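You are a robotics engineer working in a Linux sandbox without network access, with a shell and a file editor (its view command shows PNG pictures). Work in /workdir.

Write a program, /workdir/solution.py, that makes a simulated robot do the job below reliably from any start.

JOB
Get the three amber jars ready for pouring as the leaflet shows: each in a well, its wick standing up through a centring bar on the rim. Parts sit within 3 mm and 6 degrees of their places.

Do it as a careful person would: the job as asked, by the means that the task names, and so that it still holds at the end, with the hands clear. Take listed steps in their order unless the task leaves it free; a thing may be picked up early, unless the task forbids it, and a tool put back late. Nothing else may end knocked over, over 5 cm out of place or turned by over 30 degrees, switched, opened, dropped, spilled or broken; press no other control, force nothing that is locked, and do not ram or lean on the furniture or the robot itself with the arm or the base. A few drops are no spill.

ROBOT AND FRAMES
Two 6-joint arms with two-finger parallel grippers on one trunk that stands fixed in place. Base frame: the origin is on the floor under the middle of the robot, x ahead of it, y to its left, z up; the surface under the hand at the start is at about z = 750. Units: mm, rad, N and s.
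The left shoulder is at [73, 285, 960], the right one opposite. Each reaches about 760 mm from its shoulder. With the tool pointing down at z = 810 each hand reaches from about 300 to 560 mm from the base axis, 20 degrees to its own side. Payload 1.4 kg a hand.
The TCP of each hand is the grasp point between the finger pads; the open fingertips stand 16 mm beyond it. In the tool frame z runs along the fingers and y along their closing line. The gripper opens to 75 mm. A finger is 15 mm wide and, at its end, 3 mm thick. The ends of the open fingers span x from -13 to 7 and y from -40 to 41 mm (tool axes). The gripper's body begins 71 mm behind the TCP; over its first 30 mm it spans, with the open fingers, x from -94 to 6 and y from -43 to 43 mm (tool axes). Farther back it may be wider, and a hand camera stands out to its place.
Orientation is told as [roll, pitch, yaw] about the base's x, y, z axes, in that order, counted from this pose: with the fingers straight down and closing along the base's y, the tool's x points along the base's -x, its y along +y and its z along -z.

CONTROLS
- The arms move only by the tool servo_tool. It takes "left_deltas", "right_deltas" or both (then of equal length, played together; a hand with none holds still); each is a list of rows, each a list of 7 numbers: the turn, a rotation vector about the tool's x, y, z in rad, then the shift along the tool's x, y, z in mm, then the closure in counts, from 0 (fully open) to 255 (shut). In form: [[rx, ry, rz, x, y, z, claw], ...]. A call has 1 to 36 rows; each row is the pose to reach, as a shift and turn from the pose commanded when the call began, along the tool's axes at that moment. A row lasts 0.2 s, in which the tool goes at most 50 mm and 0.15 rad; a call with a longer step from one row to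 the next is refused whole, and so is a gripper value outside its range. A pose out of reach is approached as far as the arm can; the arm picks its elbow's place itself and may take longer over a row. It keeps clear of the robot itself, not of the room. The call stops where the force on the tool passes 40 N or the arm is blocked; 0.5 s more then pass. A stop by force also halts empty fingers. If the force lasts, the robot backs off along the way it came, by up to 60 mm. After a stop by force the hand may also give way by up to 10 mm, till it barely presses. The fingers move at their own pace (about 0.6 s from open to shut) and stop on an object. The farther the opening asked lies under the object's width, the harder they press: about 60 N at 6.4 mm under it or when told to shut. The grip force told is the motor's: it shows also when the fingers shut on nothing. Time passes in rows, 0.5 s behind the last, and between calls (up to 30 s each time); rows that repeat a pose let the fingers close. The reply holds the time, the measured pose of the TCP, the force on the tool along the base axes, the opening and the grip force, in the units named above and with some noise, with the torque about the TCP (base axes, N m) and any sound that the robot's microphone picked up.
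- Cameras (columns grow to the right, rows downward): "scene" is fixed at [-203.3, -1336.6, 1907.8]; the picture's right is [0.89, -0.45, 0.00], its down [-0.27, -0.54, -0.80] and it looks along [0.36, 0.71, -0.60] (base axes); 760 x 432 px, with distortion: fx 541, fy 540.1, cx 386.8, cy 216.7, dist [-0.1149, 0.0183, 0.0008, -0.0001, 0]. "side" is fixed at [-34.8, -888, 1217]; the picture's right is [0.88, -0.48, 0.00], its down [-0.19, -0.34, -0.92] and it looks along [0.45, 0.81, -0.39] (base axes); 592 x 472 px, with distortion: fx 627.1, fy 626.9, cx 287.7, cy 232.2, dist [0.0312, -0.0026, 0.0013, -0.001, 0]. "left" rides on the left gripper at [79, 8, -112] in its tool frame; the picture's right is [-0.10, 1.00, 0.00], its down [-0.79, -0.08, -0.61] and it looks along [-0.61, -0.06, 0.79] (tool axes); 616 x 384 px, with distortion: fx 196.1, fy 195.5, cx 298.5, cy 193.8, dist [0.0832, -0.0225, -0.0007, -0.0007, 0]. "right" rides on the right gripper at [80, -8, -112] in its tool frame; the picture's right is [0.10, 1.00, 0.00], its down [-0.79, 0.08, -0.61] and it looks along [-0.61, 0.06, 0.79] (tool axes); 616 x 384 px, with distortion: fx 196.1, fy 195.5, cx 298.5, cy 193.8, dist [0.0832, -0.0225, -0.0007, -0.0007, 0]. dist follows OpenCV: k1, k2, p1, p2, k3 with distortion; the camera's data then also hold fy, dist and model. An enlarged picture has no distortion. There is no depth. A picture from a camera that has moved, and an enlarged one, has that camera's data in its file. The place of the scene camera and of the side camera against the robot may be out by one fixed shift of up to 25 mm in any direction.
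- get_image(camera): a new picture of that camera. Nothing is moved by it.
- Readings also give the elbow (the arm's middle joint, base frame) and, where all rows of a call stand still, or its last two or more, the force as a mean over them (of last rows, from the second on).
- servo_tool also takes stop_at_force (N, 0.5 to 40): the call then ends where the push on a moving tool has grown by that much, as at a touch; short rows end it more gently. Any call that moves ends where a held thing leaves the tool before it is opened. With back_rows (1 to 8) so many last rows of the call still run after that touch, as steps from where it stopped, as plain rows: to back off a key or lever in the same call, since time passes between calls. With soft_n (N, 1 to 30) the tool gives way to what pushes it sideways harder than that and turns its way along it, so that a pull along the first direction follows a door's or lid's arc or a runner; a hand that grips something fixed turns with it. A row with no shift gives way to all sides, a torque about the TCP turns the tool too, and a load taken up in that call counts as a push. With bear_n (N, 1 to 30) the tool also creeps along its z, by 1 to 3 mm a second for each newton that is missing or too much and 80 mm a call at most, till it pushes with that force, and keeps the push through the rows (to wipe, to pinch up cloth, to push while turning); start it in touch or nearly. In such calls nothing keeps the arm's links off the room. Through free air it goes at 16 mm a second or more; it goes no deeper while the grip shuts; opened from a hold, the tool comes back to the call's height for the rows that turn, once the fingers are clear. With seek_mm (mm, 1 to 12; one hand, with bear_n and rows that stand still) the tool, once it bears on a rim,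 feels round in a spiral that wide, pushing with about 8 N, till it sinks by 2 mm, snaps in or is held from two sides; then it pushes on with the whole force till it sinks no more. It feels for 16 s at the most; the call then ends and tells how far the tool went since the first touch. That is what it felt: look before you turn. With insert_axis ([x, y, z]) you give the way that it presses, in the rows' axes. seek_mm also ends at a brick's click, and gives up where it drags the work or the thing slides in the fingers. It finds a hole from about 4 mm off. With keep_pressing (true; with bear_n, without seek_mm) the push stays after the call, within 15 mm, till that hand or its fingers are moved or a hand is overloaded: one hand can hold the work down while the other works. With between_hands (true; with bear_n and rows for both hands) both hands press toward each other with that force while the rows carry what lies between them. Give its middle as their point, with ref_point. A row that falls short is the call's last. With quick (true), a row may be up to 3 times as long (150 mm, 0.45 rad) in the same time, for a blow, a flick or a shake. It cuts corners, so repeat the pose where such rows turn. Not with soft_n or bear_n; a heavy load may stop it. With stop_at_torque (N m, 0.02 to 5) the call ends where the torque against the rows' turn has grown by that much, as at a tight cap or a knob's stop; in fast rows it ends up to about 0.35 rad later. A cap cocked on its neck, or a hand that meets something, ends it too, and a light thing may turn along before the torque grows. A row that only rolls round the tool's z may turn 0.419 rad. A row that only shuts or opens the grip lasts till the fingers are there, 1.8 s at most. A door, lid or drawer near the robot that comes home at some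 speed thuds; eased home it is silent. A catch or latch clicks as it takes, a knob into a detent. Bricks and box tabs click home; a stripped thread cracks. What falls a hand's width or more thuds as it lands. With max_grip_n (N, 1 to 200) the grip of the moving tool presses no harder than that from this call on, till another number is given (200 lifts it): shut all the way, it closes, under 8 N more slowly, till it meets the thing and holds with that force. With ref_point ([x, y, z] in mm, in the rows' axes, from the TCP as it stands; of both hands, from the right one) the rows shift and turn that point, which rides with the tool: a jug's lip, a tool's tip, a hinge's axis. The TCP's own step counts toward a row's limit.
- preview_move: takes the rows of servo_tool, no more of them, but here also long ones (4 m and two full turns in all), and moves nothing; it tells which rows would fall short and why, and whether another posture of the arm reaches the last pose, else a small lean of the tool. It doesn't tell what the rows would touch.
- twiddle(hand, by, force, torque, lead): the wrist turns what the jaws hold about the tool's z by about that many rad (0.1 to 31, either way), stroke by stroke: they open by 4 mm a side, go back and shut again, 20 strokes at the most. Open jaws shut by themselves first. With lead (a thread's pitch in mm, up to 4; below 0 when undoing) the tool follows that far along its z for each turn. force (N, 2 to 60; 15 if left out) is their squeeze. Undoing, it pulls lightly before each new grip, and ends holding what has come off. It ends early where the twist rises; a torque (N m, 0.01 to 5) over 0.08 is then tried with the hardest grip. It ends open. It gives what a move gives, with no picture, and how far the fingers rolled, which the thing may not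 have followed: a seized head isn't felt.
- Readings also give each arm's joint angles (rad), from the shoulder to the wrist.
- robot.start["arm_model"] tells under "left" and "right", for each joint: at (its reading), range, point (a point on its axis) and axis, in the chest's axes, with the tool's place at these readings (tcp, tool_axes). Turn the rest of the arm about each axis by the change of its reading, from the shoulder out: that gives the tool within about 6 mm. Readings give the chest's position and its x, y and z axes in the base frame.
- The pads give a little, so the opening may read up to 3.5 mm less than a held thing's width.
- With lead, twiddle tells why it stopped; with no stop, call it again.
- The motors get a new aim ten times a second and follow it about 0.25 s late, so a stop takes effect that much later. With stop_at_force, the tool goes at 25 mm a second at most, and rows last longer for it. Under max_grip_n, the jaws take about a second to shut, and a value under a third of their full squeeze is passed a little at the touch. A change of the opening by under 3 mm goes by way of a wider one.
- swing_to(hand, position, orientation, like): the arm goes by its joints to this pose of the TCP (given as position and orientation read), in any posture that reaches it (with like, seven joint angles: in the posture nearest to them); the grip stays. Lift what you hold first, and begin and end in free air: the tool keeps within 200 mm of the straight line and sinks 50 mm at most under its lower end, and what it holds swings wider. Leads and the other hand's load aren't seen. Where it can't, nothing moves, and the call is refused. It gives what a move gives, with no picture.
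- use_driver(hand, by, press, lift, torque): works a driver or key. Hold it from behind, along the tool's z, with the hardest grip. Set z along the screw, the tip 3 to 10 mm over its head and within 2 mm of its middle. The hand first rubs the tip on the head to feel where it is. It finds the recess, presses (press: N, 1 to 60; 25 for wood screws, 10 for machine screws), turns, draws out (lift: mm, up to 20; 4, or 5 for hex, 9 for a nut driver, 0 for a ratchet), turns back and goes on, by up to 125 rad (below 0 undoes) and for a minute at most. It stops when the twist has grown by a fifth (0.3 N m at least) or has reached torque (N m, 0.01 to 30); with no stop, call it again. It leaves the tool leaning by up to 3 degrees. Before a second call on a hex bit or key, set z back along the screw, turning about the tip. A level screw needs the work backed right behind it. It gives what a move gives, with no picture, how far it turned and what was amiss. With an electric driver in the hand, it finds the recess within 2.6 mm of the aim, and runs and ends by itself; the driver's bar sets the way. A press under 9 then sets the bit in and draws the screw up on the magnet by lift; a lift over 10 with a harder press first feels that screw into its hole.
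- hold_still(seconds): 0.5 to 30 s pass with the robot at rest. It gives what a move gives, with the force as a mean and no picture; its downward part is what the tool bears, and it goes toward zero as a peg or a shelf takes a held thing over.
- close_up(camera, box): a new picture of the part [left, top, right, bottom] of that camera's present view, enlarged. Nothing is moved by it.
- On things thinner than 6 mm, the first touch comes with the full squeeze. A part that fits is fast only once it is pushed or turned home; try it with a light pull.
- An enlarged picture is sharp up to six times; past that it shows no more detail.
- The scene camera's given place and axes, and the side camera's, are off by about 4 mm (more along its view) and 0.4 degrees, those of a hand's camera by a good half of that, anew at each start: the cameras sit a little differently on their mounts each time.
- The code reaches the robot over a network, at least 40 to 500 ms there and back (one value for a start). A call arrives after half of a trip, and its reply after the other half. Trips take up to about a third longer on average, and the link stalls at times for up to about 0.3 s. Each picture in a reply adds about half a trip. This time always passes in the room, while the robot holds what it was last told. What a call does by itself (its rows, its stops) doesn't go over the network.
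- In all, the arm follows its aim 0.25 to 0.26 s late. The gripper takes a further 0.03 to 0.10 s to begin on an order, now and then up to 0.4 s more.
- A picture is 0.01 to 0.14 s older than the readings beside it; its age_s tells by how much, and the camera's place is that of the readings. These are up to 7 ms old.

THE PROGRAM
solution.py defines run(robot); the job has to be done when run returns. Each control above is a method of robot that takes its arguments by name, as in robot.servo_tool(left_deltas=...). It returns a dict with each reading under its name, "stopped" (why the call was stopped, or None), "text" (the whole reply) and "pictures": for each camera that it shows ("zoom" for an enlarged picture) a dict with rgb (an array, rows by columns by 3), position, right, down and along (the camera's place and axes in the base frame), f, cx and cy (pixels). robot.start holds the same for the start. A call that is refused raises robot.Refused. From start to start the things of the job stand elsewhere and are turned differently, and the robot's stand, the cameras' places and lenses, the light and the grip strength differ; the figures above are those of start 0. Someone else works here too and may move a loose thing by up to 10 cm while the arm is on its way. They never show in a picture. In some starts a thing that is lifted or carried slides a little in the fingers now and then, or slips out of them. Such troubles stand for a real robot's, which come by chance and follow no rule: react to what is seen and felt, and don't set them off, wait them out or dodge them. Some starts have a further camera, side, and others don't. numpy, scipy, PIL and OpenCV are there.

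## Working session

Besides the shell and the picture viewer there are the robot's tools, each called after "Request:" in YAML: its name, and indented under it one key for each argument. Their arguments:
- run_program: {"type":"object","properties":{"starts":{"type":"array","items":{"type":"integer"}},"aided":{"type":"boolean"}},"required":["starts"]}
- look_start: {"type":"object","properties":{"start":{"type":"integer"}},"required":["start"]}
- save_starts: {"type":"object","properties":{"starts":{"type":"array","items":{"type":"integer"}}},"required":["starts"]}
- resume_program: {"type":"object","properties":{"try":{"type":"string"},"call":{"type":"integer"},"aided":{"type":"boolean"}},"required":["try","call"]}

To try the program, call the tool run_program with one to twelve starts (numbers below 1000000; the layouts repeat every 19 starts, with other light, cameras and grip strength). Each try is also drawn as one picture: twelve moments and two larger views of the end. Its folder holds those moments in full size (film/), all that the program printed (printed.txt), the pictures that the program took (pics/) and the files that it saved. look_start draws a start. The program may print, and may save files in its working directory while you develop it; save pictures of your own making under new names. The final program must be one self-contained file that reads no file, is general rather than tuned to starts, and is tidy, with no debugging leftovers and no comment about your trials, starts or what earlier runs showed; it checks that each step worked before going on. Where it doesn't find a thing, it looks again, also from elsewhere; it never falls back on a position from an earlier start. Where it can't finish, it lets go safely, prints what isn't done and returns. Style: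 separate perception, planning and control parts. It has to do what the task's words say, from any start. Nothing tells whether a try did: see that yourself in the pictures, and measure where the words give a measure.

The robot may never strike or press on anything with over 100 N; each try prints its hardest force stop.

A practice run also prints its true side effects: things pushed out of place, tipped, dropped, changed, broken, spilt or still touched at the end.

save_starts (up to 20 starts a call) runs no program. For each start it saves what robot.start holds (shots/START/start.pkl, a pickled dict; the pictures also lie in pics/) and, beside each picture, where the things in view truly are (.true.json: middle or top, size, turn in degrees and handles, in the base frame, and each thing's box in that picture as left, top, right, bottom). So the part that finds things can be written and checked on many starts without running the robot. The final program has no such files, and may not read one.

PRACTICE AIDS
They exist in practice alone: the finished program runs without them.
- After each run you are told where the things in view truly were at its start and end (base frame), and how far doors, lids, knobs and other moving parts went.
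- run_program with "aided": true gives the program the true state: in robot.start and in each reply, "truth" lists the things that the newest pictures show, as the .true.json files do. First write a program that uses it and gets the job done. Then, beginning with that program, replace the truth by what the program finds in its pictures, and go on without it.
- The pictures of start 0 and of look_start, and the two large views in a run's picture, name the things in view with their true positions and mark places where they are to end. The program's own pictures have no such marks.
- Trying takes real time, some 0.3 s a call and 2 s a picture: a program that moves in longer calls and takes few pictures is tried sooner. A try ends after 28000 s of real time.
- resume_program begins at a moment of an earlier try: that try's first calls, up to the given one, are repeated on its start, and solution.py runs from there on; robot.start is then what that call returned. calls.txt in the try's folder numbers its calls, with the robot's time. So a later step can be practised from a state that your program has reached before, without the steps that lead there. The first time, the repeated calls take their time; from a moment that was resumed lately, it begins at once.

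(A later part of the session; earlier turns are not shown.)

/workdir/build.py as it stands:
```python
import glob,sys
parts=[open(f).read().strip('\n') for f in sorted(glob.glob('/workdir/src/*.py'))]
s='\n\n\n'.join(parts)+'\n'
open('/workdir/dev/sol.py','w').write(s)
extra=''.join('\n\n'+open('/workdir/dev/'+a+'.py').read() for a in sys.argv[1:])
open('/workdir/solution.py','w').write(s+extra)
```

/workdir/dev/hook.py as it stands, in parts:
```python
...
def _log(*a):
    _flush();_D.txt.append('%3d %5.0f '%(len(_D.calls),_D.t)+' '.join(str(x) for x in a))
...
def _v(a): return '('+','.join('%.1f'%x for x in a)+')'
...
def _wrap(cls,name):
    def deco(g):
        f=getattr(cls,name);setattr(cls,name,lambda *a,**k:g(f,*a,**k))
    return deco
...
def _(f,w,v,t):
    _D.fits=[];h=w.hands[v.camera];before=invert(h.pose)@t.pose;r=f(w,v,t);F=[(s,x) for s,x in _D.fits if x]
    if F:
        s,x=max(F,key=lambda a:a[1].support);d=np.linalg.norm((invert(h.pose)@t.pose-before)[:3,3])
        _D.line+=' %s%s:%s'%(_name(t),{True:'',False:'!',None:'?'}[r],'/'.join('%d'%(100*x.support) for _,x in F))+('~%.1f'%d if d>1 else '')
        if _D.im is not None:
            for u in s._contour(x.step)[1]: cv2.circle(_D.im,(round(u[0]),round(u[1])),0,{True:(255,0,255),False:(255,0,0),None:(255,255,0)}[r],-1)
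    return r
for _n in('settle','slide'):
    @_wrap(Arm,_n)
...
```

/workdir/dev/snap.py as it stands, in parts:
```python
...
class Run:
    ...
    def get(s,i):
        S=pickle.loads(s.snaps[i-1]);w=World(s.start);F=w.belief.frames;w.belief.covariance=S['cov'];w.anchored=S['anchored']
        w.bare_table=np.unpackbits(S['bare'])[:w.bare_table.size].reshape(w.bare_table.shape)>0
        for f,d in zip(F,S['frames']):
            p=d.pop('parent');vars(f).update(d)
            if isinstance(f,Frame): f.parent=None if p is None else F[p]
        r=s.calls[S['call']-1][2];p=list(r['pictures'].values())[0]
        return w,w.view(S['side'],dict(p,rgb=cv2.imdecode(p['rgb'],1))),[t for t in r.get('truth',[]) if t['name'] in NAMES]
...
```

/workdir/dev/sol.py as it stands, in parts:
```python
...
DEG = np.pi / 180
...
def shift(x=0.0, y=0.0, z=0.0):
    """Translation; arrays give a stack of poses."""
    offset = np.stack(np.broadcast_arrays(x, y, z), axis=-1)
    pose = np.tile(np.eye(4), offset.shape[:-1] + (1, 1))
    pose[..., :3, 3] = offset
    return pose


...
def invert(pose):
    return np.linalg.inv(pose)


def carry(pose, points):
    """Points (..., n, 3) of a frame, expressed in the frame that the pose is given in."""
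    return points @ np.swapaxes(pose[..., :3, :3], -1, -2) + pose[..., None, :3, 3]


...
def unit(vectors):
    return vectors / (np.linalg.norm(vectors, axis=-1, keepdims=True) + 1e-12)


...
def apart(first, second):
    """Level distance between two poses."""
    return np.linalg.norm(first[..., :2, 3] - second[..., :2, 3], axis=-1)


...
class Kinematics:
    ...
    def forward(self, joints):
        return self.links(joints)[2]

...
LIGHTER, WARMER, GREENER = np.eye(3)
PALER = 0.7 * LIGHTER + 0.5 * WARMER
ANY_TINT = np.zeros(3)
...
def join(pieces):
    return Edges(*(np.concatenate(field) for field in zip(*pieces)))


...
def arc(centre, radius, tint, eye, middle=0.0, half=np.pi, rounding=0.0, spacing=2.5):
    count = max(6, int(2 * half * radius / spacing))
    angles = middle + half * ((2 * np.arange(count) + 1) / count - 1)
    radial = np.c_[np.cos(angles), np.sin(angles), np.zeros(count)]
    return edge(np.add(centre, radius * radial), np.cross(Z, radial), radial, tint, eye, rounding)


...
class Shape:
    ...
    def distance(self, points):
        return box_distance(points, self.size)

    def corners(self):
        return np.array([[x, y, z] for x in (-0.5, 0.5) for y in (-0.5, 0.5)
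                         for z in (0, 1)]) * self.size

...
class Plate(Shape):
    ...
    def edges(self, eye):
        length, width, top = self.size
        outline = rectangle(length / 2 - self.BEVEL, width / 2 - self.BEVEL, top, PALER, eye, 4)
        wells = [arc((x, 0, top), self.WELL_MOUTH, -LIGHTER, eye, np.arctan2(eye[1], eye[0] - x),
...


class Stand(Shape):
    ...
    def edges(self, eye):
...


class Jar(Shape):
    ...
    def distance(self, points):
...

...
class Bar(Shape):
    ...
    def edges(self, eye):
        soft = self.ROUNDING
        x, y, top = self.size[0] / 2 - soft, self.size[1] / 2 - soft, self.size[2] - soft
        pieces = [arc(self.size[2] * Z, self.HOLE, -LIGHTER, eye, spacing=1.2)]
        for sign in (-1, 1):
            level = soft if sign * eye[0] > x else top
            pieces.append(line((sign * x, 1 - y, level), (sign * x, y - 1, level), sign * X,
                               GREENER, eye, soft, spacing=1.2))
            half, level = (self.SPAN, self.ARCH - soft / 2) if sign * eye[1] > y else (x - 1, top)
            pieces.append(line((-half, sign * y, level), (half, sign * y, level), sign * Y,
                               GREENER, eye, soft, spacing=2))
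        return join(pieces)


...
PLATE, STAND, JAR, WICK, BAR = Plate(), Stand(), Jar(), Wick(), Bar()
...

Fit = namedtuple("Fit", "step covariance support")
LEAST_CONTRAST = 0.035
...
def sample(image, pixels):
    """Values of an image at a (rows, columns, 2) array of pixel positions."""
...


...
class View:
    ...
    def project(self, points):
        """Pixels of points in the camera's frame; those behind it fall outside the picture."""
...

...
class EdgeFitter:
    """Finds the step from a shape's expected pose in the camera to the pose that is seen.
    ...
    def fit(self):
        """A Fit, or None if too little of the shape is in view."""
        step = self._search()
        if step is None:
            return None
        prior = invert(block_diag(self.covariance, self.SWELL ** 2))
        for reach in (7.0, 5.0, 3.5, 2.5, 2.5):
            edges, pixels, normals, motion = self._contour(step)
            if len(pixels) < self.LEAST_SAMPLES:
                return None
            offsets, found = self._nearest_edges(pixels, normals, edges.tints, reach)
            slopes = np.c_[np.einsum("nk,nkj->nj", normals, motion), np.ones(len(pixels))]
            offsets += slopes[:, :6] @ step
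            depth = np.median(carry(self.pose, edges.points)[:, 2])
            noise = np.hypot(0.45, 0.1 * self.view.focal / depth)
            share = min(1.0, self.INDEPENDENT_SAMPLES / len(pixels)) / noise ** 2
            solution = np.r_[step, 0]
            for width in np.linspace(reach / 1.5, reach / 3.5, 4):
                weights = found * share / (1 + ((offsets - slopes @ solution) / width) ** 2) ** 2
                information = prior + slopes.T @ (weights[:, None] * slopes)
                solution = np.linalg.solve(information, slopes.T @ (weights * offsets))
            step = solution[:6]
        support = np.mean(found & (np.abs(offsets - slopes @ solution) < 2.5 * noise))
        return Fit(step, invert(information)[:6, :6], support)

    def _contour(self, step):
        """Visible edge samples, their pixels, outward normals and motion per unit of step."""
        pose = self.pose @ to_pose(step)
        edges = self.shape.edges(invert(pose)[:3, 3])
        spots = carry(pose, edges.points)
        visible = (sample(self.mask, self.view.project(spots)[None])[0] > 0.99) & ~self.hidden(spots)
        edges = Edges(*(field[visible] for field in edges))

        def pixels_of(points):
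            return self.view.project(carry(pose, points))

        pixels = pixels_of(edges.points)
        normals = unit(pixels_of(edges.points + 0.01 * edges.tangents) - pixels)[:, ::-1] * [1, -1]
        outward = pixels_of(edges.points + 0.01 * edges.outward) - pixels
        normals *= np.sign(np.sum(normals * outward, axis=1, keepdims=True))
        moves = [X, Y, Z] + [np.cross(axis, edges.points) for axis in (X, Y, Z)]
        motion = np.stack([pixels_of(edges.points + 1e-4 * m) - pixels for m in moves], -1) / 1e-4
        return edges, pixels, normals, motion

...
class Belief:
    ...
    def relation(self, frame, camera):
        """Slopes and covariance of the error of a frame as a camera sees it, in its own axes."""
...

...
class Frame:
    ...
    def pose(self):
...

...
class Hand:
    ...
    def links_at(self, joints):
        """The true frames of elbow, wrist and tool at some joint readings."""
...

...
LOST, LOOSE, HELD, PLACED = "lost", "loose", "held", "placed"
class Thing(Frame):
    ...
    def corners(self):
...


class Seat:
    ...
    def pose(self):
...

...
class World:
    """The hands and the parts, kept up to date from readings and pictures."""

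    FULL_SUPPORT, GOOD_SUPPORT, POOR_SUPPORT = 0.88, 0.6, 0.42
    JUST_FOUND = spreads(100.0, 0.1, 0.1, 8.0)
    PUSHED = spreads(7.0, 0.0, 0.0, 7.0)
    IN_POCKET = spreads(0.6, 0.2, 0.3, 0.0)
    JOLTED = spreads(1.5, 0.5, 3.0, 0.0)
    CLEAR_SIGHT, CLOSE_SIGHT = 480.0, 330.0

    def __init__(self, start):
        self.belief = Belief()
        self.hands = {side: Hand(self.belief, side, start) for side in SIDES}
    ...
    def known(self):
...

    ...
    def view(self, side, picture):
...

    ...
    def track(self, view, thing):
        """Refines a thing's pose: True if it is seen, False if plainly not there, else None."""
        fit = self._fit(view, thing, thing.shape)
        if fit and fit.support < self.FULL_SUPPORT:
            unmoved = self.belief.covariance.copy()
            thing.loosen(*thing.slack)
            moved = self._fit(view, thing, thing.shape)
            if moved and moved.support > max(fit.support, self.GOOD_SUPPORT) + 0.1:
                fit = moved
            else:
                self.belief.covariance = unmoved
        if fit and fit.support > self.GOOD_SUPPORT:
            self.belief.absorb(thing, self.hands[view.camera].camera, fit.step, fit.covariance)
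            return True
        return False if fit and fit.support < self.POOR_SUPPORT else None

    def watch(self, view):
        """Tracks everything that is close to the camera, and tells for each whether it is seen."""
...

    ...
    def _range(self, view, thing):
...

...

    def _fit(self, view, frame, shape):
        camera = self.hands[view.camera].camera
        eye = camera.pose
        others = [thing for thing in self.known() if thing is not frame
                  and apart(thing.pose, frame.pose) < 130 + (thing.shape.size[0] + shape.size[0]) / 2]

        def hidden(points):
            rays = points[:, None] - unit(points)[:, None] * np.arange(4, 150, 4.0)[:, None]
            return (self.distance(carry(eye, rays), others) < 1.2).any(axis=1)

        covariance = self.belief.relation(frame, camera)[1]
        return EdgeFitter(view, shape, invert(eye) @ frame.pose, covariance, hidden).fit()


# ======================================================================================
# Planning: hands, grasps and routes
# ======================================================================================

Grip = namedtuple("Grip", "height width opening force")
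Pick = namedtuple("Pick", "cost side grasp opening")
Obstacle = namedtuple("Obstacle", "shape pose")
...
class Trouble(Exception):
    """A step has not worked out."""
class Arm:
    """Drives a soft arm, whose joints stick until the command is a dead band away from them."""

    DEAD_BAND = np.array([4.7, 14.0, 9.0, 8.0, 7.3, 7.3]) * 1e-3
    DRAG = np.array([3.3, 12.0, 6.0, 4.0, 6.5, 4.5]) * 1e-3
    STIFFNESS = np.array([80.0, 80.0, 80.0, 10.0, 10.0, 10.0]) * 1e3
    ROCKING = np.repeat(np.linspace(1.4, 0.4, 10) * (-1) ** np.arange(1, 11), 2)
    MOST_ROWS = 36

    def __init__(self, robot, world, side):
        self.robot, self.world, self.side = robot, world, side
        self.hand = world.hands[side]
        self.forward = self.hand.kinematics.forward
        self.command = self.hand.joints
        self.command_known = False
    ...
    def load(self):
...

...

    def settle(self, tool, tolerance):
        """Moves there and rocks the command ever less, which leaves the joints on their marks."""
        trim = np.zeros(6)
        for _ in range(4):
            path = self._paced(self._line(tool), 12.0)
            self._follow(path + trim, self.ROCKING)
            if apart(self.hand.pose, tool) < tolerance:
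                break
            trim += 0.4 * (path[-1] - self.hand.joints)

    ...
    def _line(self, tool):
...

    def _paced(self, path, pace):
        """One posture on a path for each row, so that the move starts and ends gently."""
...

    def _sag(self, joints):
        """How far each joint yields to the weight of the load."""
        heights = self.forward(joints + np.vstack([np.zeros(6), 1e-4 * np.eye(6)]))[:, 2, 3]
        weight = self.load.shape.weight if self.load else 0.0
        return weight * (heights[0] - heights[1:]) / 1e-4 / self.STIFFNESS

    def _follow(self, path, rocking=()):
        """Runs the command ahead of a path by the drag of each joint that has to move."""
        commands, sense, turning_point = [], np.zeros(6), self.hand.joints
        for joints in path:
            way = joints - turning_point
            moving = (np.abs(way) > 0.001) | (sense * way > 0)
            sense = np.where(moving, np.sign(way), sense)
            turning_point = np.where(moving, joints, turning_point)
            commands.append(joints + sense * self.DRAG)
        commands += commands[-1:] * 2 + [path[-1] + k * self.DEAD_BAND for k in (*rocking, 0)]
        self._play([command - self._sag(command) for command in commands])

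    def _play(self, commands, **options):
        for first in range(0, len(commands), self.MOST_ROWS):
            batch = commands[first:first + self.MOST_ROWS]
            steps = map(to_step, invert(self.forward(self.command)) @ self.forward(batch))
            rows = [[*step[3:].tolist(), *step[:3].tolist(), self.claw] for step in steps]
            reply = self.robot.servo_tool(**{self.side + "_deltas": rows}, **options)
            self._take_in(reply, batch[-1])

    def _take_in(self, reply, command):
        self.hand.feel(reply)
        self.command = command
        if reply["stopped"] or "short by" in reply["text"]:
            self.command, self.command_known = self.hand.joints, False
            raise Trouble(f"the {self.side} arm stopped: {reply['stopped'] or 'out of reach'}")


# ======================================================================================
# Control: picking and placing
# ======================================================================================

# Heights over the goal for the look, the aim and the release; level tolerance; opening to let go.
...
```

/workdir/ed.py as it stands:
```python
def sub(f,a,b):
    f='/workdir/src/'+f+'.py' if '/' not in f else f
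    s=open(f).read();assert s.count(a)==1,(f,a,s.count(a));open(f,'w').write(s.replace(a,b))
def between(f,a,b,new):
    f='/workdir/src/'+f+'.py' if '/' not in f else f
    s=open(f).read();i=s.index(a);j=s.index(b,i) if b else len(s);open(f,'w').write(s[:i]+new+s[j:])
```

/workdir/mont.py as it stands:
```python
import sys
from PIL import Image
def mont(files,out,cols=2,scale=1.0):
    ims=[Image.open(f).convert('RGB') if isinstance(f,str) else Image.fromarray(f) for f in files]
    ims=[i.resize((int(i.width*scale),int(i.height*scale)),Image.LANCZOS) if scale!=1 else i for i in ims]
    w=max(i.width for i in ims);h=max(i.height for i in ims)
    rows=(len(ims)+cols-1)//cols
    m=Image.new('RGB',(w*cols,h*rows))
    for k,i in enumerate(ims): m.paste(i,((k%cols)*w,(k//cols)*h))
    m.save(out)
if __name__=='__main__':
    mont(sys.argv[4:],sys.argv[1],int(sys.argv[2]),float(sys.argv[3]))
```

```bash
cd /workdir && sed -n '1,75p' runs/012_start22/log.txt | cut -c1-200; cat dev/snap.py
```

```text
  3         pic1 f409
  5         pic2 f196 plate:100~5.1 plate:100 jar2:100~7.5 jar1:100~3.3 jar0:94~6.4 bar2:78/79~20.8
  7         pic3 f196 plate:100~14.1 jar0:96~1.6 jar1:89~2.5 jar2:98 bar1:100~2.1 bar0:81/84~2.0
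  9         pic4 f196 plate:96~5.2 jar0:90 jar1:100~1.7 jar2:99~1.2
 11         pic5 f196 plate:95~3.9 jar0:100 jar1:98 jar2:100 bar0:92~2.5 bar1:97 bar2:100~2.1
 12         pic6 f409
 14         pic7 f196 plate:100~21.0 plate:100 jar0:100~1.1 jar1:100~2.2 jar2:97 bar0:84/86 bar1:97~1.4 bar2:78/91~3.4 stand:98~1.1
 16         pic8 f196 plate:100~1.4 stand:100~1.1 jar0:93 jar1:97 jar2:93 bar0:99 bar1:100 bar2:97
 18         pic9 f196 plate:100~5.0 stand:97~1.5 jar0:98 bar0:100 bar2:94
 20         pic10 f196 plate:100~6.3 stand:93~1.0 jar0:100 bar1:85/85
 20    43 PICK jar1 right (409.4,116.3,750.1) tilt 0 cost 0.9 lean 25 q [ 0.9  1.   1.2  0.6  1.6 -0. ] open 75
 23         pic11 f196 plate:100~6.1 jar1:94~2.6 jar2:100
 24         pic12 f559 jar1:96
 25    59     slide (-2.3,4.4,-14.4) miss (0.3,-0.8,1.5) q [-1 -5  3  0  2  2]
 26    62     slide (-0.3,0.8,-26.5) miss (0.7,0.1,1.7) q [-1  1 -9  9  0  1]
 27         pic13 f557 jar1:97~1.8 jar2:100
 28    64     slide (-1.0,1.1,-7.0) miss (-0.5,-1.2,0.6) q [ 0 -2  0  7  3  1]
 29    66     shut 50.9
 30    69     slide (0.0,0.0,28.0) miss (-0.8,-1.1,-5.2) q [ 0  7  6 -6  0  0]
 31         pic14 f554 jar1:93 jar2!:38/38
 31    69   held (1.0,1.6,-0.4) est(408.9,115.5,802.3) true[408.0, 115.0, 800.0] tilt 1 z[771.0, 830.0] yaw -161.0
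 31    69 PLACE jar1 on plate (-88.0,0.0,12.0)
 33         pic15 f196 plate:99~3.8 stand:100 jar2:94 bar0:92 bar2:100
 34         pic16 f482 plate:100 stand:95 jar1:77/84 bar0:100 bar2:100
 35    80     slide (1.5,-3.1,-10.3) miss (-0.0,1.6,0.5) q [ 4  2 -5  5  3  3]
 37    92     settle (0.0,-1.6,-7.5) miss (-0.4,-0.4,-0.6) q [ 0  2 -1  3  1 -3]
 38         pic17 f554 plate:96~1.3 jar0:88 jar1:63/72 bar2:100
 39    95     slide (-0.1,0.2,-20.1) miss (0.1,-0.1,1.6) q [ 0 -3 -2  5  1  1]
 40         pic18 f554 plate:96~1.7 jar0:94 jar1:63/64 bar2:100
 42   101     slide (0.0,0.0,50.0) miss (-0.8,-0.6,-3.5) q [-2  5  5 -6 -3 -1]
 43         pic19 f559 plate:100 jar0:100 jar1:82/82 bar2:100
 43   101   PLACED jar1 0.21 (0.1,-0.6,0.1,0.1,0.0,0.0) est(515.8,-189.8,791.2) true[515.0, -188.0, 791.0] tilt 0 z[762.0, 820.0] yaw 158.0
 44   108 PICK jar2 left (567.2,237.0,750.0) tilt 0 cost 0.9 lean 30 q [ 0.1  0.8  1.5  0.3  1.5 -0.1] open 75
 46         pic20 f196 plate:86/86 jar0:100~2.7 jar2:96
 47         pic21 f557 jar2:99
 48   118     slide (-0.0,-1.2,-20.6) miss (0.3,0.2,1.0) q [ 0  0 -4  5  3  4]
 49   120     slide (-0.3,-0.2,-26.0) miss (-0.6,0.6,0.6) q [ 0 -2 -1  5  3  3]
 50         pic22 f556 jar2:94
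 51   122     slide (0.5,-0.9,-5.9) miss (0.3,1.3,1.4) q [-3 -1 -5  8 -1  1]
 52   125     shut 50.9
 53   127     slide (0.0,0.0,28.0) miss (-2.1,0.6,-5.5) q [ 0  8  6 -4  2  1]
 54         pic23 f551 jar2:98
 54   127   held (0.6,-0.3,-0.7) est(565.6,238.1,802.0) true[563.0, 238.0, 801.0] tilt 1 z[772.0, 831.0] yaw -130.0
 54   127 PLACE jar2 on plate (88.0,0.0,12.0)
 56         pic24 f196 plate:99~2.6 stand:95 jar0!:37/36 bar0:85/76~1.1 bar1:100
 56   135 TROUBLE the jar has been moved
 57   138     slide (0.0,0.0,40.0) miss (-0.2,0.6,-1.4) q [ 0  0  5 -3  1  0]
 57   138 PLACE jar2 on plate (88.0,0.0,12.0)
 59         pic25 f196 plate:100~1.5 stand:97 bar0:91 bar1:100
 60         pic26 f466 plate:98 jar1:88 jar2:88
 61   143     slide (1.1,-0.5,-9.6) miss (0.2,0.8,1.7) q [-2 -5  2  2 -2 -2]
 62   149     settle (-0.2,-0.8,-8.7) miss (-0.8,-0.1,0.5) q [ 1 -3  4 -1  1  3]
 63         pic27 f554 plate:96~1.6 jar1:97 jar2:90
 64   155     settle (1.7,0.6,0.4) miss (-0.9,-0.5,0.1) q [ 2 -2  2  0  2  2]
 65         pic28 f554 plate:93 jar1:97 jar2:89
 66   158     slide (1.2,0.4,-19.6) miss (1.4,-0.9,2.5) q [ 0 -2 -5  1  0  1]
 67         pic29 f554 plate:94~1.0 jar2:86/86
 69   170     settle (-1.0,1.7,17.7) miss (0.2,-1.2,2.4) q [  1   0 -10  10   0   2]
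 70         pic30 f554 plate:97 jar1:94 jar2:88
 71   174     slide (0.2,1.5,-22.3) miss (0.7,-0.9,2.6) q [ 0 -2 -6  5  0  3]
 72         pic31 f554 plate:93 jar2:88
 74   179     slide (0.0,0.0,50.0) miss (-0.1,0.8,-4.0) q [-2  8  0  0 -3 -2]
 75         pic32 f557 plate:99 jar2:98
 75   179   PLACED jar2 0.22 (-0.6,0.2,0.1,0.1,-0.1,0.0) est(515.0,-14.6,790.7) true[514.0, -12.0, 791.0] tilt 0 z[762.0, 820.0] yaw -151.0
 75   179 JOB _search ['jar0']
 78         pic33 f196 plate:98~1.5 stand:97 bar0:78/78 bar2:69/73
 80         pic34 f196 plate:100~4.6 stand:96 bar1:100 bar2:68/68 jar0:96~1.7
 80   192 JOB _search -> True 
 81   196 PICK jar0 right (628.0,-157.3,750.0) tilt 0 cost 1.1 lean 30 q [0.3 1.  1.  0.5 1.6 0. ] open 75
 84         pic35 f196 plate:100 jar0:96~1.1 bar0:100 bar2:100
 85         pic36 f557 jar0:98 bar2:100
 86   209     slide (1.1,3.1,-20.8) miss (-0.4,-1.2,2.6) q [-2 -4 -2  8  1  0]
 87   211     slide (0.4,1.2,-27.6) miss (0.2,-0.7,1.9) q [ -1   2 -12  14   1   1]
 88         pic37 f557 jar0:86/87 bar2:100
 89   214     slide (-0.3,1.4,-8.1) miss (-0.2,-0.3,0.4) q [ 0  0 -3  5  1  1]
from sol import *
import pickle,glob,sys,time,os
sys.path.append('/workdir');from mont import mont
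np.set_printoptions(suppress=True,linewidth=180,precision=1)
NAMES={'amber votive jar':JAR,'cooling plate':PLATE,'teal centring bar':BAR,'wick stand':STAND,'waxed votive wick':WICK}
class Run:
    def __init__(s,name):
        d='/workdir/runs/'+name;s.start,s.calls,s.snaps=pickle.load(open(d+'/re/log.pkl' if os.path.exists(d+'/re/log.pkl') else d+'/log.pkl','rb'));s.n=len(s.snaps)
    def get(s,i):
        S=pickle.loads(s.snaps[i-1]);w=World(s.start);F=w.belief.frames;w.belief.covariance=S['cov'];w.anchored=S['anchored']
        w.bare_table=np.unpackbits(S['bare'])[:w.bare_table.size].reshape(w.bare_table.shape)>0
        for f,d in zip(F,S['frames']):
            p=d.pop('parent');vars(f).update(d)
            if isinstance(f,Frame): f.parent=None if p is None else F[p]
        r=s.calls[S['call']-1][2];p=list(r['pictures'].values())[0]
        return w,w.view(S['side'],dict(p,rgb=cv2.imdecode(p['rgb'],1))),[t for t in r.get('truth',[]) if t['name'] in NAMES]
def draw(w,v,k=1):
    im=cv2.resize(np.clip(v.rgb,0,255).astype(np.uint8),None,fx=k,fy=k,interpolation=cv2.INTER_CUBIC);cam=w.hands[v.camera].camera.pose
    for t in w.known():
        P=invert(cam)@t.pose
        for u in (v.project(carry(P,t.shape.edges(invert(P)[:3,3]).points))+.5)*k-.5: cv2.circle(im,(round(u[0]),round(u[1])),k//3,(255,0,255),-1)
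    return im
def true_of(t,T):
    c=t.corners().mean(0);T=[u for u in T if NAMES[u['name']] is t.shape]
    return min(T,key=lambda u:np.linalg.norm(c-u['centre'])) if T else None
```

```bash
cd /workdir && grep -n -m1 -B14 -A4 "REFUSED" runs/012_start25/log.txt | cut -c1-260; cd dev; python - <<'E'
from snap import *
r=Run('012_start25')
i=[k for k,c in enumerate(r.calls) if isinstance(c[2],str)][0]
np.set_printoptions(precision=3)
for k in (i-2,i-1):
    c=r.calls[k];print(c[0],c[2]['right_joint angles'],c[2]['right_position'],c[2]['right_orientation'])
print(np.array(r.calls[i][1]['right_deltas'])[:3])
E
```

```text
367-328  1062 REPLY servo_tool None ['stops so far: 4']
368-329  1067 REPLY servo_tool None ['stops so far: 4']
369-329  1067     settle (4.6,1.0,-7.2) miss (-5.0,-1.7,7.4) q [  2  -3 -13  41  -5   1]
370-330         pic121 f551 plate:75/75 bar0:100
371-331  1074 REPLY servo_tool None ['stops so far: 4']
372-332  1080 REPLY servo_tool None ['stops so far: 4']
373-333  1086 REPLY servo_tool None ['stops so far: 4']
374-334  1092 REPLY servo_tool None ['stops so far: 4']
375-334  1092     settle (5.3,1.8,-7.3) miss (-5.4,-2.0,7.1) q [ 2 -5 -8 39 -3  4]
376-335         pic122 f551 plate:78/78 bar0:100
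377-336  1098 REPLY servo_tool None ['stops so far: 4']
378-336  1098     slide (5.6,2.3,-47.5) miss (-7.4,-2.1,45.1) q [  4 -71 -34 134  -2  13]
379-337         pic123 f551 plate:90~1.3 bar0:96
380-338  1101 REPLY servo_tool None ['stops so far: 4']
381:339  1101 REFUSED servo_tool row 1 steps farther than a row can; nothing moved
382-340  1101 REFUSED servo_tool row 1 steps farther than a row can; nothing moved
383-341  1101 REFUSED servo_tool row 1 steps farther than a row can; nothing moved
384-342  1101 REFUSED servo_tool row 1 steps farther than a row can; nothing moved
385-343  1101 REFUSED servo_tool row 1 steps farther than a row can; nothing movedTraceback (most recent call last):
  File "<stdin>", line 6, in <module>
KeyError: 'right_joint angles'
```

```bash
cd /workdir && python - <<'E'
from ed import *
# --- arm
sub('h_arm','''    """Drives a soft arm, whose joints stick until the command is a dead band away from them."""

    DEAD_BAND = np.array([4.7, 14.0, 9.0, 8.0, 7.3, 7.3]) * 1e-3
    DRAG = np.array([3.3, 12.0, 6.0, 4.0, 6.5, 4.5]) * 1e-3
    STIFFNESS = np.array([80.0, 80.0, 80.0, 10.0, 10.0, 10.0]) * 1e3
''','''    """Drives a soft arm, whose joints stick until the command leads them by their drag."""

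    DRAG = np.array([4.7, 3.0, 8.8, 7.5, 6.8, 6.0]) * 1e-3
    SHOULDER = np.eye(6)[1]
    SHOULDER_DRAG_PER_MM, SHOULDER_HEAD_START = 2.45e-5, 0.006
    STIFFNESS = np.array([80.0, 80.0, 80.0, 10.0, 10.0, 10.0]) * 1e3
    UNBALANCED_WEIGHT = 0.25
    MOST_LAG = 18.0
''')
sub('h_arm','''    def settle(self, tool, tolerance):''','''    def lift(self, height, pace=6.0):
        """Rises straight up; the shoulder goes first, lest the tool scrape along."""
        top = shift(z=height) @ self.hand.links_at(self.hand.joints)[2]
        path = np.vstack([[self.hand.joints] * 2, self._paced(self._line(top), pace)])
        self._follow(path - self.SHOULDER_HEAD_START * self.SHOULDER)

    def settle(self, tool, tolerance):''')
between('h_arm','    def _sag(self, joints):','    def _take_in','''    def _sag(self, joints):
        """How far each joint yields to the weight at the tool."""
        heights = self.forward(joints + np.vstack([np.zeros(6), 1e-4 * np.eye(6)]))[:, 2, 3]
        weight = self.UNBALANCED_WEIGHT + (self.load.shape.weight if self.load else 0.0)
        return weight * (heights[0] - heights[1:]) / 1e-4 / self.STIFFNESS

    def _drag(self, joints):
        reach = apart(self.forward(joints), shift(*self.hand.kinematics.base))
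        return self.DRAG + self.SHOULDER_DRAG_PER_MM * reach * self.SHOULDER

    def _follow(self, path, rocking=()):
        """Runs the command ahead of a path by the drag of each joint that has to move."""
        commands, sense, turning_point = [], np.zeros(6), self.hand.joints
        drag = self._drag(path[-1])
        for joints in path:
            way = joints - turning_point
            moving = (np.abs(way) > 0.001) | (sense * way > 0)
            sense = np.where(moving, np.sign(way), sense)
            turning_point = np.where(moving, joints, turning_point)
            commands.append(joints + sense * drag)
        commands += commands[-1:] * 2 + [path[-1] + k * drag for k in (*rocking, 0)]
        easing = np.linspace(self.command, commands[0], 2 + int(self._lag() / 20))[1:-1]
        self._play([*easing, *(command - self._sag(command) for command in commands)])
        if self._lag() > self.MOST_LAG:
            raise Trouble(f"something holds the {self.side} hand back")

    def _lag(self):
        return np.linalg.norm((self.forward(self.command) - self.forward(self.hand.joints))[:3, 3])

    def _play(self, commands, **options):
        for first in range(0, len(commands), self.MOST_ROWS):
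            batch = commands[first:first + self.MOST_ROWS]
            steps = map(to_step, invert(self.forward(self.command)) @ self.forward(batch))
            rows = [[*step[3:].tolist(), *step[:3].tolist(), self.claw] for step in steps]
            reply = self.robot.servo_tool(**{self.side + "_deltas": rows}, **options)
            self._take_in(reply, batch[-1])

''')
# --- vision: share
sub('c_vision','Fit = namedtuple("Fit", "step covariance support")','''# Support is the share of the visible outline that lies on edges; exposure, the share visible.
Fit = namedtuple("Fit", "step covariance support exposure")''')
sub('c_vision','''        return Fit(step, invert(information)[:6, :6], support)''','''        outline = self.shape.edges(invert(self.pose)[:3, 3])
        return Fit(step, invert(information)[:6, :6], support, len(pixels) / len(outline.points))''')
sub('c_vision','''        visible = (sample(self.mask, self.view.project(spots)[None])[0] > 0.99) & ~self.hidden(spots)
''','''        visible = sample(self.mask, self.view.project(spots)[None])[0] > 0.99
        visible &= ~self.hidden(spots)
''')
sub('b_shapes','''(self.SPAN, self.ARCH - soft / 2) if''','''(self.SPAN, self.ARCH + soft / 3) if''')
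# --- world
sub('f_world','''            if moved and moved.support > max(fit.support, self.GOOD_SUPPORT) + 0.1:''','''            if (moved and moved.exposure > self.FAIR_EXPOSURE
                    and moved.support > max(fit.support, self.GOOD_SUPPORT) + 0.1):''')
sub('f_world','''        return False if fit and fit.support < self.POOR_SUPPORT else None''','''        gone = fit and fit.support < self.POOR_SUPPORT and fit.exposure > self.FULL_EXPOSURE
        return False if gone else None''')
sub('f_world','''    JUST_FOUND =''','''    FULL_EXPOSURE, FAIR_EXPOSURE = 0.7, 0.3
    JUST_FOUND =''')
between('f_world','    def _fit(self, view, frame, shape):',None,'''    def _fit(self, view, frame, shape):
        camera = self.hands[view.camera].camera
        eye = camera.pose
        sight = np.linspace(eye[:3, 3], frame.pose[:3, 3], 30)
        others = [thing for thing in self.known() if thing is not frame
                  and self.distance(sight, [thing]).min() < max(shape.size)]

        def hidden(points):
            blocked = np.zeros(len(points), bool)
            ranges = np.linalg.norm(points, axis=1, keepdims=True)
            for other in others:
                farthest = np.linalg.norm(other.corners() - eye[:3, 3], axis=1).max()
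                depths = np.minimum(np.arange(self._range(view, other), farthest, 4.0), ranges - 4)
                rays = carry(eye, unit(points)[:, None] * depths[..., None])
                blocked |= (self.distance(rays, [other]) < 1.2).any(axis=1)
            return blocked

        covariance = self.belief.relation(frame, camera)[1]
        return EdgeFitter(view, shape, invert(eye) @ frame.pose, covariance, hidden).fit()
''')
sub('dev/hook.py',"""'/'.join('%d'%(100*x.support) for _,x in F))""","""'/'.join('%d'%(100*x.support) for _,x in F)+('e%d'%(10*x.exposure) if x.exposure<.7 else ''))""")
sub('dev/hook.py',"""for _n in('settle','slide'):""","""@_wrap(Arm,'lift')
def _(f,a,z,*x,**k):
    p=a.hand.links_at(a.hand.joints)[2];f(a,z,*x,**k);_log('    lift',round(z),'went',_v((a.hand.pose-p)[:3,3]))
for _n in('settle','slide'):""")
E
python build.py hook; cd dev; cat > t1.py <<'E'
from snap import *
import re
# re-run the tracking of every picture of a try from its snapshot and list verdicts that are not True
for name in sys.argv[1:]:
    r=Run(name);t0=time.process_time();E={}
    for i in range(11,min(r.n,130)+1):
        w,v,T=r.get(i)
        for t in w.known():
            zoom=v.focal>200
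            if (zoom and w._range(v,t)<330) or (not zoom and t.parent is None):
                f=w._fit(v,t,t.shape)
                if f and (t.status==HELD or t.shape is WICK): E.setdefault((t.shape.name,t.status),[]).append((f.exposure,f.support))
                if f and f.support<.5: print(name,i,'zoom' if zoom else 'wide',t.shape.name,t.status,'sup %.2f exp %.2f range %d'%(f.support,f.exposure,w._range(v,t)))
    for k,a in E.items(): print(k,len(a),'exp',(100*np.percentile(np.array(a)[:,0],[0,10,50,100])).round(),'sup',(100*np.percentile(np.array(a)[:,1],[0,10,50,100])).round())
    print('cpu',time.process_time()-t0)
E
(python t1.py 012_start22 > /tmp/a.txt & python t1.py 012_start35 > /tmp/b.txt; wait); cat /tmp/a.txt /tmp/b.txt
```

```text
('jar', 'held') 15 exp [44. 47. 73. 74.] sup [63. 70. 89. 99.]
('wick', 'loose') 16 exp [22. 27. 57. 59.] sup [ 96.  98. 100. 100.]
('wick', 'held') 21 exp [14. 19. 28. 70.] sup [ 93.  97. 100. 100.]
('wick', 'placed') 27 exp [17. 22. 28. 57.] sup [ 86.  97. 100. 100.]
('centring bar', 'held') 12 exp [40. 44. 58. 62.] sup [ 73.  82.  91. 100.]
cpu 24.521484600999997
('jar', 'held') 13 exp [48. 48. 74. 75.] sup [80. 85. 97. 99.]
('wick', 'loose') 19 exp [17. 30. 53. 59.] sup [ 87.  94. 100. 100.]
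('wick', 'held') 25 exp [14. 16. 21. 74.] sup [ 87.  88. 100. 100.]
('wick', 'placed') 43 exp [15. 19. 27. 59.] sup [ 79.  84. 100. 100.]
('centring bar', 'held') 22 exp [40. 44. 56. 61.] sup [ 75.  89.  96. 100.]
cpu 28.192020777
```

```bash
cd /workdir && grep -B1 "PLACED wick" runs/012_start35/log.txt runs/012_start22/log.txt | cut -c1-220; grep -A12 "JOB _inspect" runs/012_start22/log.txt | cut -c1-250 | head -12
```

```text
runs/012_start35/log.txt-116         pic48 f559 plate:100~1.7 jar0:96 jar1:97 wick1:100~1.5
runs/012_start35/log.txt:116   266   PLACED wick1 0.52 (-1.0,1.2,-0.1,-0.1,-0.1,0.0) est(561.8,-89.2,810.7) true[563.0, -89.0, 810.0] tilt 0 z[769.0, 852.0] yaw -51.0
--
runs/012_start35/log.txt-149         pic62 f557 plate:100~1.0 jar0:100 jar1:98 jar2:100 wick2:100
runs/012_start35/log.txt:149   341   PLACED wick2 0.13 (-0.3,-0.2,0.0,0.0,-0.1,0.0) est(564.5,-0.8,810.7) true[565.0, 0.0, 810.0] tilt 0 z[769.0, 852.0] yaw -39.0
--
runs/012_start35/log.txt-178         pic73 f510 plate:100~1.5 jar1:89 jar2:92 wick0:89~1.4 wick2:83/85~1.1
runs/012_start35/log.txt:178   416   PLACED wick0 0.47 (-1.3,0.5,0.0,0.0,0.0,0.0) est(563.0,86.9,810.8) true[568.0, 86.0, 810.0] tilt 0 z[769.0, 852.0] yaw -20.0
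--
runs/012_start35/log.txt-325         pic130 f557 plate:100~1.7 jar0:75/75 jar1:91 jar2:93 bar1:92 wick0:100~1.0 wick2:100
runs/012_start35/log.txt:325   793   PLACED wick0 0.35 (0.8,0.7,-0.0,0.0,0.1,0.0) est(563.8,89.1,810.7) true[564.0, 89.0, 810.0] tilt 0 z[769.0, 852.0] yaw -1.0
--
runs/012_start22/log.txt-139         pic56 f557 plate:100 stand:91 jar0:100 jar1:89 bar0:100 wick1:100
runs/012_start22/log.txt:139   336   PLACED wick1 0.12 (-0.4,0.1,0.0,-0.0,-0.0,0.0) est(516.1,-190.5,810.8) true[515.0, -189.0, 810.0] tilt 0 z[769.0, 852.0] yaw -55.0
--
runs/012_start22/log.txt-175         pic70 f559 plate:100 jar0:87/87 jar1:93 jar2:100 wick0:100~1.3 wick1:100
runs/012_start22/log.txt:175   431   PLACED wick0 0.45 (-0.7,1.2,-0.0,-0.1,-0.1,0.0) est(514.2,-103.1,810.6) true[513.0, -101.0, 810.0] tilt 0 z[769.0, 852.0] yaw -45.0
--
runs/012_start22/log.txt-197         pic79 f557 plate:100 jar0:93 jar2:95 wick2:100~1.3
runs/012_start22/log.txt:197   481   PLACED wick2 0.45 (-0.6,1.2,-0.1,-0.0,-0.1,0.0) est(513.7,-15.3,810.7) true[513.0, -13.0, 810.0] tilt 0 z[769.0, 852.0] yaw -39.0
269   650 JOB _inspect []
272         pic108 f406 plate:100 jar0:91 jar1:84/85 jar2:90 bar0:82/97~5.9 bar1:100 bar2:100 wick0:83/19 wick1:96
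274         pic109 f560 plate:100 jar0:73/72 jar1:97 jar2:86/86 bar0:93~5.1 bar1:77/96~4.5 bar2:96 wick0:96 wick1:95 wick2:100
274   662 JOB _inspect -> True jar0:0.2 jar1:0.1 jar2:0.2 bar0:0.2 bar1:1.3 bar2:0.3 wick0:0.5 wick1:0.2 wick2:0.5
274   662 JOB _finish []
275   669 JOB _finish -> None 
275   669 END cpu 68 pictures 109 {'swing_to': 2.5, 'close_up': 117.8, 'servo_tool': 986.4, 'get_image': 41.3}
```

```bash
cd /workdir && python mont.py /tmp/m.png 3 0.9 runs/012_start35/ov048.jpg runs/012_start35/ov073.jpg runs/012_start22/ov056.jpg runs/012_start22/ov079.jpg runs/012_start22/ov108.jpg runs/012_start22/ov109.jpg
```

```text
(no output)
```

View /tmp/m.png

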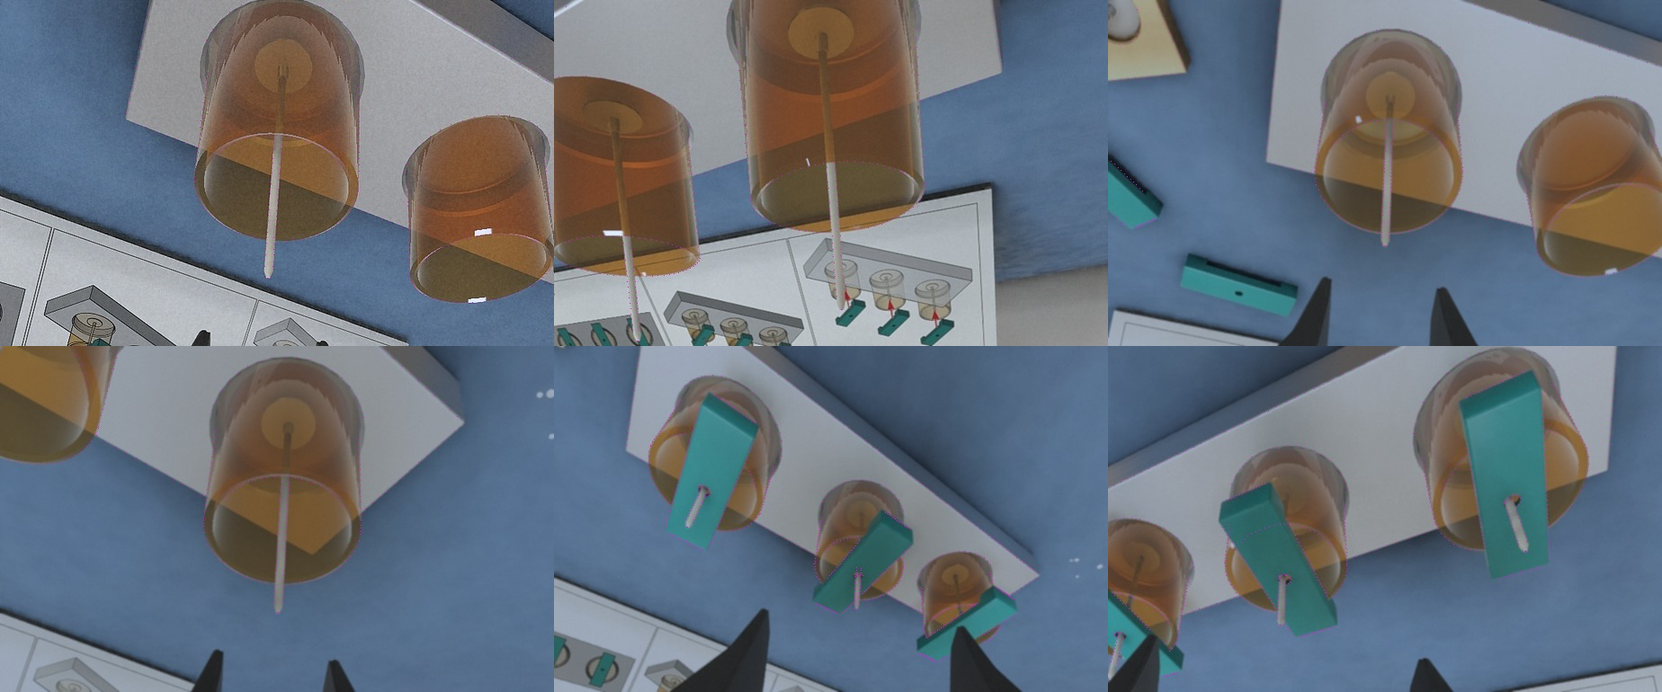

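```bash
cd /workdir/dev && cat > t2.py <<'E'
from snap import *
out=[]
for name in sys.argv[1:]:
    r=Run(name)
    for i in range(40,min(r.n,130)+1):
        w,v,T=r.get(i)
        if v.focal<200: continue
        ws=[t for t in w.wicks if t.status in(PLACED,LOOSE) and t.parent in w.jars and w._range(v,t)<250]
        if not ws: continue
        seen=w.watch(v);cam=w.hands[v.camera].camera.pose
        for t in ws:
            if not seen.get(t): continue
            P=invert(cam)@t.pose;eye=invert(P)[:3,3]
            class Tab(Wick):
                def edges(s,eye): return arc(s.TAB_TOP*Z,s.TAB,PALER,eye,spacing=1.2)
            oth=[x for x in w.known() if x.shape is BAR]
            hid=lambda p:(w.distance(carry(cam,p[:,None]*np.linspace(.3,.98,50)[:,None]),oth)<1.2).any(1)
            f=EdgeFitter(v,Tab(),P,np.diag(np.square([1,1,3,1e-3,1e-3,1e-3])),hid).fit()
            if f and f.exposure>.8:
                el=np.arctan2(eye[2],np.hypot(*eye[:2]));tw=unit(eye*[1,1,0]);dz=f.step[2]-f.step[:3]@tw*np.tan(el)
                out.append((el/DEG,dz,f.step[:3]@np.cross(Z,tw),f.support))
out=np.array(out)
for lo in range(20,85,5):
    a=out[(out[:,0]>=lo)&(out[:,0]<lo+5)]
    if len(a): print(lo,len(a),'dz %.2f +- %.2f lat %.2f +- %.2f sup %.2f min %.2f'%(np.median(a[:,1]),a[:,1].std(),a[:,2].mean(),a[:,2].std(),a[:,3].mean(),a[:,3].min()))
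E
(python t2.py 012_start22 012_start27 012_start0 > /tmp/a.txt & python t2.py 012_start35 012_start31 012_start32 > /tmp/b.txt; wait); cat /tmp/a.txt; echo; cat /tmp/b.txt
```

```text
30 5 dz 3.90 +- 1.46 lat -0.08 +- 0.13 sup 0.34 min 0.17
40 8 dz -0.06 +- 0.14 lat 0.03 +- 0.08 sup 0.85 min 0.29
45 12 dz -0.06 +- 2.29 lat 0.04 +- 0.11 sup 0.62 min 0.15
50 16 dz -0.20 +- 0.18 lat 0.04 +- 0.09 sup 0.70 min 0.00
55 18 dz -0.53 +- 0.30 lat -0.01 +- 0.07 sup 0.65 min 0.04
60 10 dz -0.35 +- 3.67 lat -0.07 +- 0.28 sup 0.69 min 0.17
65 2 dz -0.15 +- 0.08 lat -0.04 +- 0.02 sup 0.66 min 0.60

20 2 dz -0.20 +- 0.19 lat -0.25 +- 0.01 sup 0.66 min 0.62
25 3 dz -0.05 +- 0.54 lat 0.01 +- 0.08 sup 0.74 min 0.52
30 5 dz 0.07 +- 0.07 lat 0.09 +- 0.10 sup 0.77 min 0.46
35 13 dz 0.54 +- 1.19 lat -0.05 +- 0.10 sup 0.65 min 0.17
40 7 dz 0.47 +- 0.39 lat 0.01 +- 0.04 sup 0.69 min 0.35
45 12 dz 0.09 +- 0.39 lat -0.01 +- 0.10 sup 0.76 min 0.44
50 11 dz -0.25 +- 0.28 lat 0.03 +- 0.07 sup 0.83 min 0.56
55 10 dz -0.18 +- 0.26 lat 0.01 +- 0.04 sup 0.78 min 0.56
60 2 dz -0.02 +- 0.03 lat 0.08 +- 0.03 sup 0.76 min 0.58
65 1 dz 0.22 +- 0.00 lat 0.04 +- 0.00 sup 0.56 min 0.56
```

```bash
cd /workdir/dev && cat > t2.py <<'E'
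from snap import *
out={}
for name in sys.argv[1:]:
    r=Run(name)
    for i in range(30,min(r.n,130)+1):
        w,v,T=r.get(i)
        if v.focal<200: continue
        ws=[t for t in w.wicks if t in w.known() and w._range(v,t)<250]
        if not ws: continue
        seen=w.watch(v);cam=w.hands[v.camera].camera.pose
        for t in ws:
          if not seen.get(t): continue
          P=invert(cam)@t.pose;eye=invert(P)[:3,3]
          where='stand' if t.parent is w.stand else 'jar' if any(apart(j.pose,t.pose)<15 and t.pose[2,3]<790 for j in w.jars) else 'air'
          for nm,tint in dict(L=LIGHTER,A=ANY_TINT,G=GREENER,LG=LIGHTER+.5*GREENER,LGW=.8*LIGHTER+.5*GREENER+.2*WARMER,P=PALER).items():
            class Tab(Wick):
                def edges(s,eye): return arc(s.TAB_TOP*Z,s.TAB,tint,eye,spacing=1.2)
            oth=[x for x in w.known() if x.shape is BAR]
            hid=lambda p:(w.distance(carry(cam,p[:,None]*np.linspace(.3,.98,50)[:,None]),oth)<1.2).any(1)
            f=EdgeFitter(v,Tab(),P,np.diag(np.square([.3,.3,.3,1e-3,1e-3,1e-3])),hid).fit()
            if f and f.exposure>.7:
                el=np.arctan2(eye[2],np.hypot(*eye[:2]));tw=unit(eye*[1,1,0]);dz=f.step[2]-f.step[:3]@tw*np.tan(el)
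                out.setdefault((where,nm),[]).append((el/DEG,dz,f.step[:3]@np.cross(Z,tw),f.support))
for k,a in sorted(out.items()):
    a=np.array(a);print(k,len(a),'dz %.2f +- %.2f sup'%(np.median(a[:,1]),a[:,1].std()),np.percentile(a[:,3]*100,[0,10,50]).round())
E
(python t2.py 012_start22 012_start27  > /tmp/a.txt & python t2.py 012_start35 012_start31 > /tmp/b.txt; wait); paste /tmp/a.txt /tmp/b.txt
```

```text
('air', 'A') 12 dz -0.01 +- 0.11 sup [88. 89. 96.]	('air', 'A') 14 dz -0.00 +- 0.11 sup [90. 92. 98.]
('air', 'G') 12 dz 0.00 +- 0.19 sup [0. 0. 5.]	('air', 'G') 14 dz 0.00 +- 0.07 sup [0. 0. 0.]
('air', 'L') 12 dz 0.20 +- 0.15 sup [13. 22. 94.]	('air', 'L') 14 dz -0.00 +- 0.21 sup [13. 28. 95.]
('air', 'LG') 12 dz 0.22 +- 0.15 sup [13. 22. 94.]	('air', 'LG') 14 dz -0.00 +- 0.21 sup [13. 28. 95.]
('air', 'LGW') 12 dz 0.24 +- 0.15 sup [10. 30. 91.]	('air', 'LGW') 14 dz 0.02 +- 0.21 sup [15. 32. 96.]
('air', 'P') 12 dz 0.33 +- 0.17 sup [27. 44. 89.]	('air', 'P') 14 dz 0.04 +- 0.12 sup [23. 42. 96.]
('jar', 'A') 64 dz -0.03 +- 0.27 sup [18. 45. 78.]	('jar', 'A') 83 dz 0.05 +- 0.30 sup [12. 58. 88.]
('jar', 'G') 64 dz -0.17 +- 0.23 sup [12. 22. 69.]	('jar', 'G') 83 dz -0.29 +- 0.25 sup [10. 35. 79.]
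('jar', 'L') 64 dz -0.08 +- 0.30 sup [ 4. 23. 87.]	('jar', 'L') 83 dz 0.02 +- 0.30 sup [12. 56. 90.]
('jar', 'LG') 64 dz -0.10 +- 0.30 sup [ 6. 26. 88.]	('jar', 'LG') 83 dz 0.02 +- 0.30 sup [15. 56. 92.]
('jar', 'LGW') 64 dz -0.10 +- 0.30 sup [ 6. 25. 87.]	('jar', 'LGW') 83 dz 0.01 +- 0.30 sup [15. 56. 92.]
('jar', 'P') 64 dz -0.04 +- 0.29 sup [ 0. 14. 78.]	('jar', 'P') 83 dz 0.03 +- 0.29 sup [12. 48. 88.]
('stand', 'A') 25 dz 0.83 +- 0.33 sup [56. 57. 79.]	('stand', 'A') 19 dz 0.56 +- 0.23 sup [37. 50. 65.]
('stand', 'G') 25 dz 0.00 +- 0.02 sup [0. 0. 0.]	('stand', 'G') 19 dz 0.00 +- 0.02 sup [0. 0. 0.]
('stand', 'L') 25 dz 0.76 +- 0.27 sup [40. 46. 58.]	('stand', 'L') 19 dz 0.52 +- 0.21 sup [40. 45. 58.]
('stand', 'LG') 25 dz 0.72 +- 0.27 sup [40. 44. 54.]	('stand', 'LG') 19 dz 0.51 +- 0.21 sup [40. 44. 58.]
('stand', 'LGW') 25 dz 0.67 +- 0.29 sup [40. 43. 54.]	('stand', 'LGW') 19 dz 0.51 +- 0.21 sup [38. 43. 56.]
('stand', 'P') 25 dz 0.68 +- 0.29 sup [40. 43. 54.]	('stand', 'P') 19 dz 0.51 +- 0.20 sup [38. 43. 56.]
```

```bash
cd /workdir && sed -n '105,122p' runs/012_start25/log.txt | cut -c1-200; grep -h -B1 "  held" runs/012_start*/log.txt | grep "stand" | grep wick | grep -o "stand[^ ]*" | tr '\n' ' '; python mont.py /tmp/m.png 3 0.9 runs/012_start25/ov04[7-9].jpg
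```

```text
119   301 PICK wick1 right (549.2,-251.7,756.1) tilt 0 cost 0.7 lean 25 q [ 0.1  0.7  1.5  0.5  1.5 -0.1] open 30
121         pic50 f196 plate:100~2.9 stand:96 bar1:100
122         pic51 f557 stand:84/98~1.7 bar1:100 wick1:100 wick2:98
123   310     slide (0.8,-3.7,-18.2) miss (0.4,0.1,2.2) q [-1  0 -9 10 -2 -1]
124   312     slide (-0.4,-0.1,-27.2) miss (0.3,0.2,2.1) q [-1 -2 -5  6 -3  0]
125         pic52 f552 stand:93~1.8 bar1:77/77 wick1:100 wick2:100
126   316     slide (-0.6,-1.6,-8.3) miss (-0.3,1.0,1.5) q [ 1 -4  1  2 -4 -1]
127   318     shut 1.2
128   320     slide (0.0,0.0,28.0) miss (-3.1,-0.4,-6.0) q [-1  6 11 -4 -1  0]
129         pic53 f551 stand!:34/38 bar1:97~1.7 wick1:71/69~1.7 wick2:16/85~1.3
129   320   held (1.7,0.3,-1.7) est(544.2,-250.3,819.6) true[537.0, -254.0, 820.0] tilt 0 z[779.0, 862.0] yaw -92.0
129   320 PLACE wick1 on jar1 (0.0,0.0,7.0)
131         pic54 f196 plate:77/78~3.8 stand!:0/0 bar1:98
131   328 TROUBLE the wick stand has been moved
131   328 PLACE wick1 on jar1 (0.0,0.0,7.0)
132         pic55 f196 plate:80/80 bar1:99
133         pic56 f476 plate:96 jar0:96 jar1!:29/40 jar2:98 bar1:100 wick1:68/70
134   336     slide (0.4,3.9,-5.4) miss (-1.2,-2.4,-0.9) q [-3 -1  4  6  1  2]
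stand:97~1.2 stand:100 stand:100~1.0 stand:98~1.3 stand:96~2.2 stand:100~3.1 stand:94~1.1 stand:92 stand:60/100~3.1 stand:85/94 stand!:34/38 stand:92~1.4 stand:89 stand:95~1.7 stand:93~1.3 stand:81/80 stand:95 stand:95~2.2 stand:97~1.5 stand:100~2.1 stand:100 stand:100~1.5 stand:100 
```

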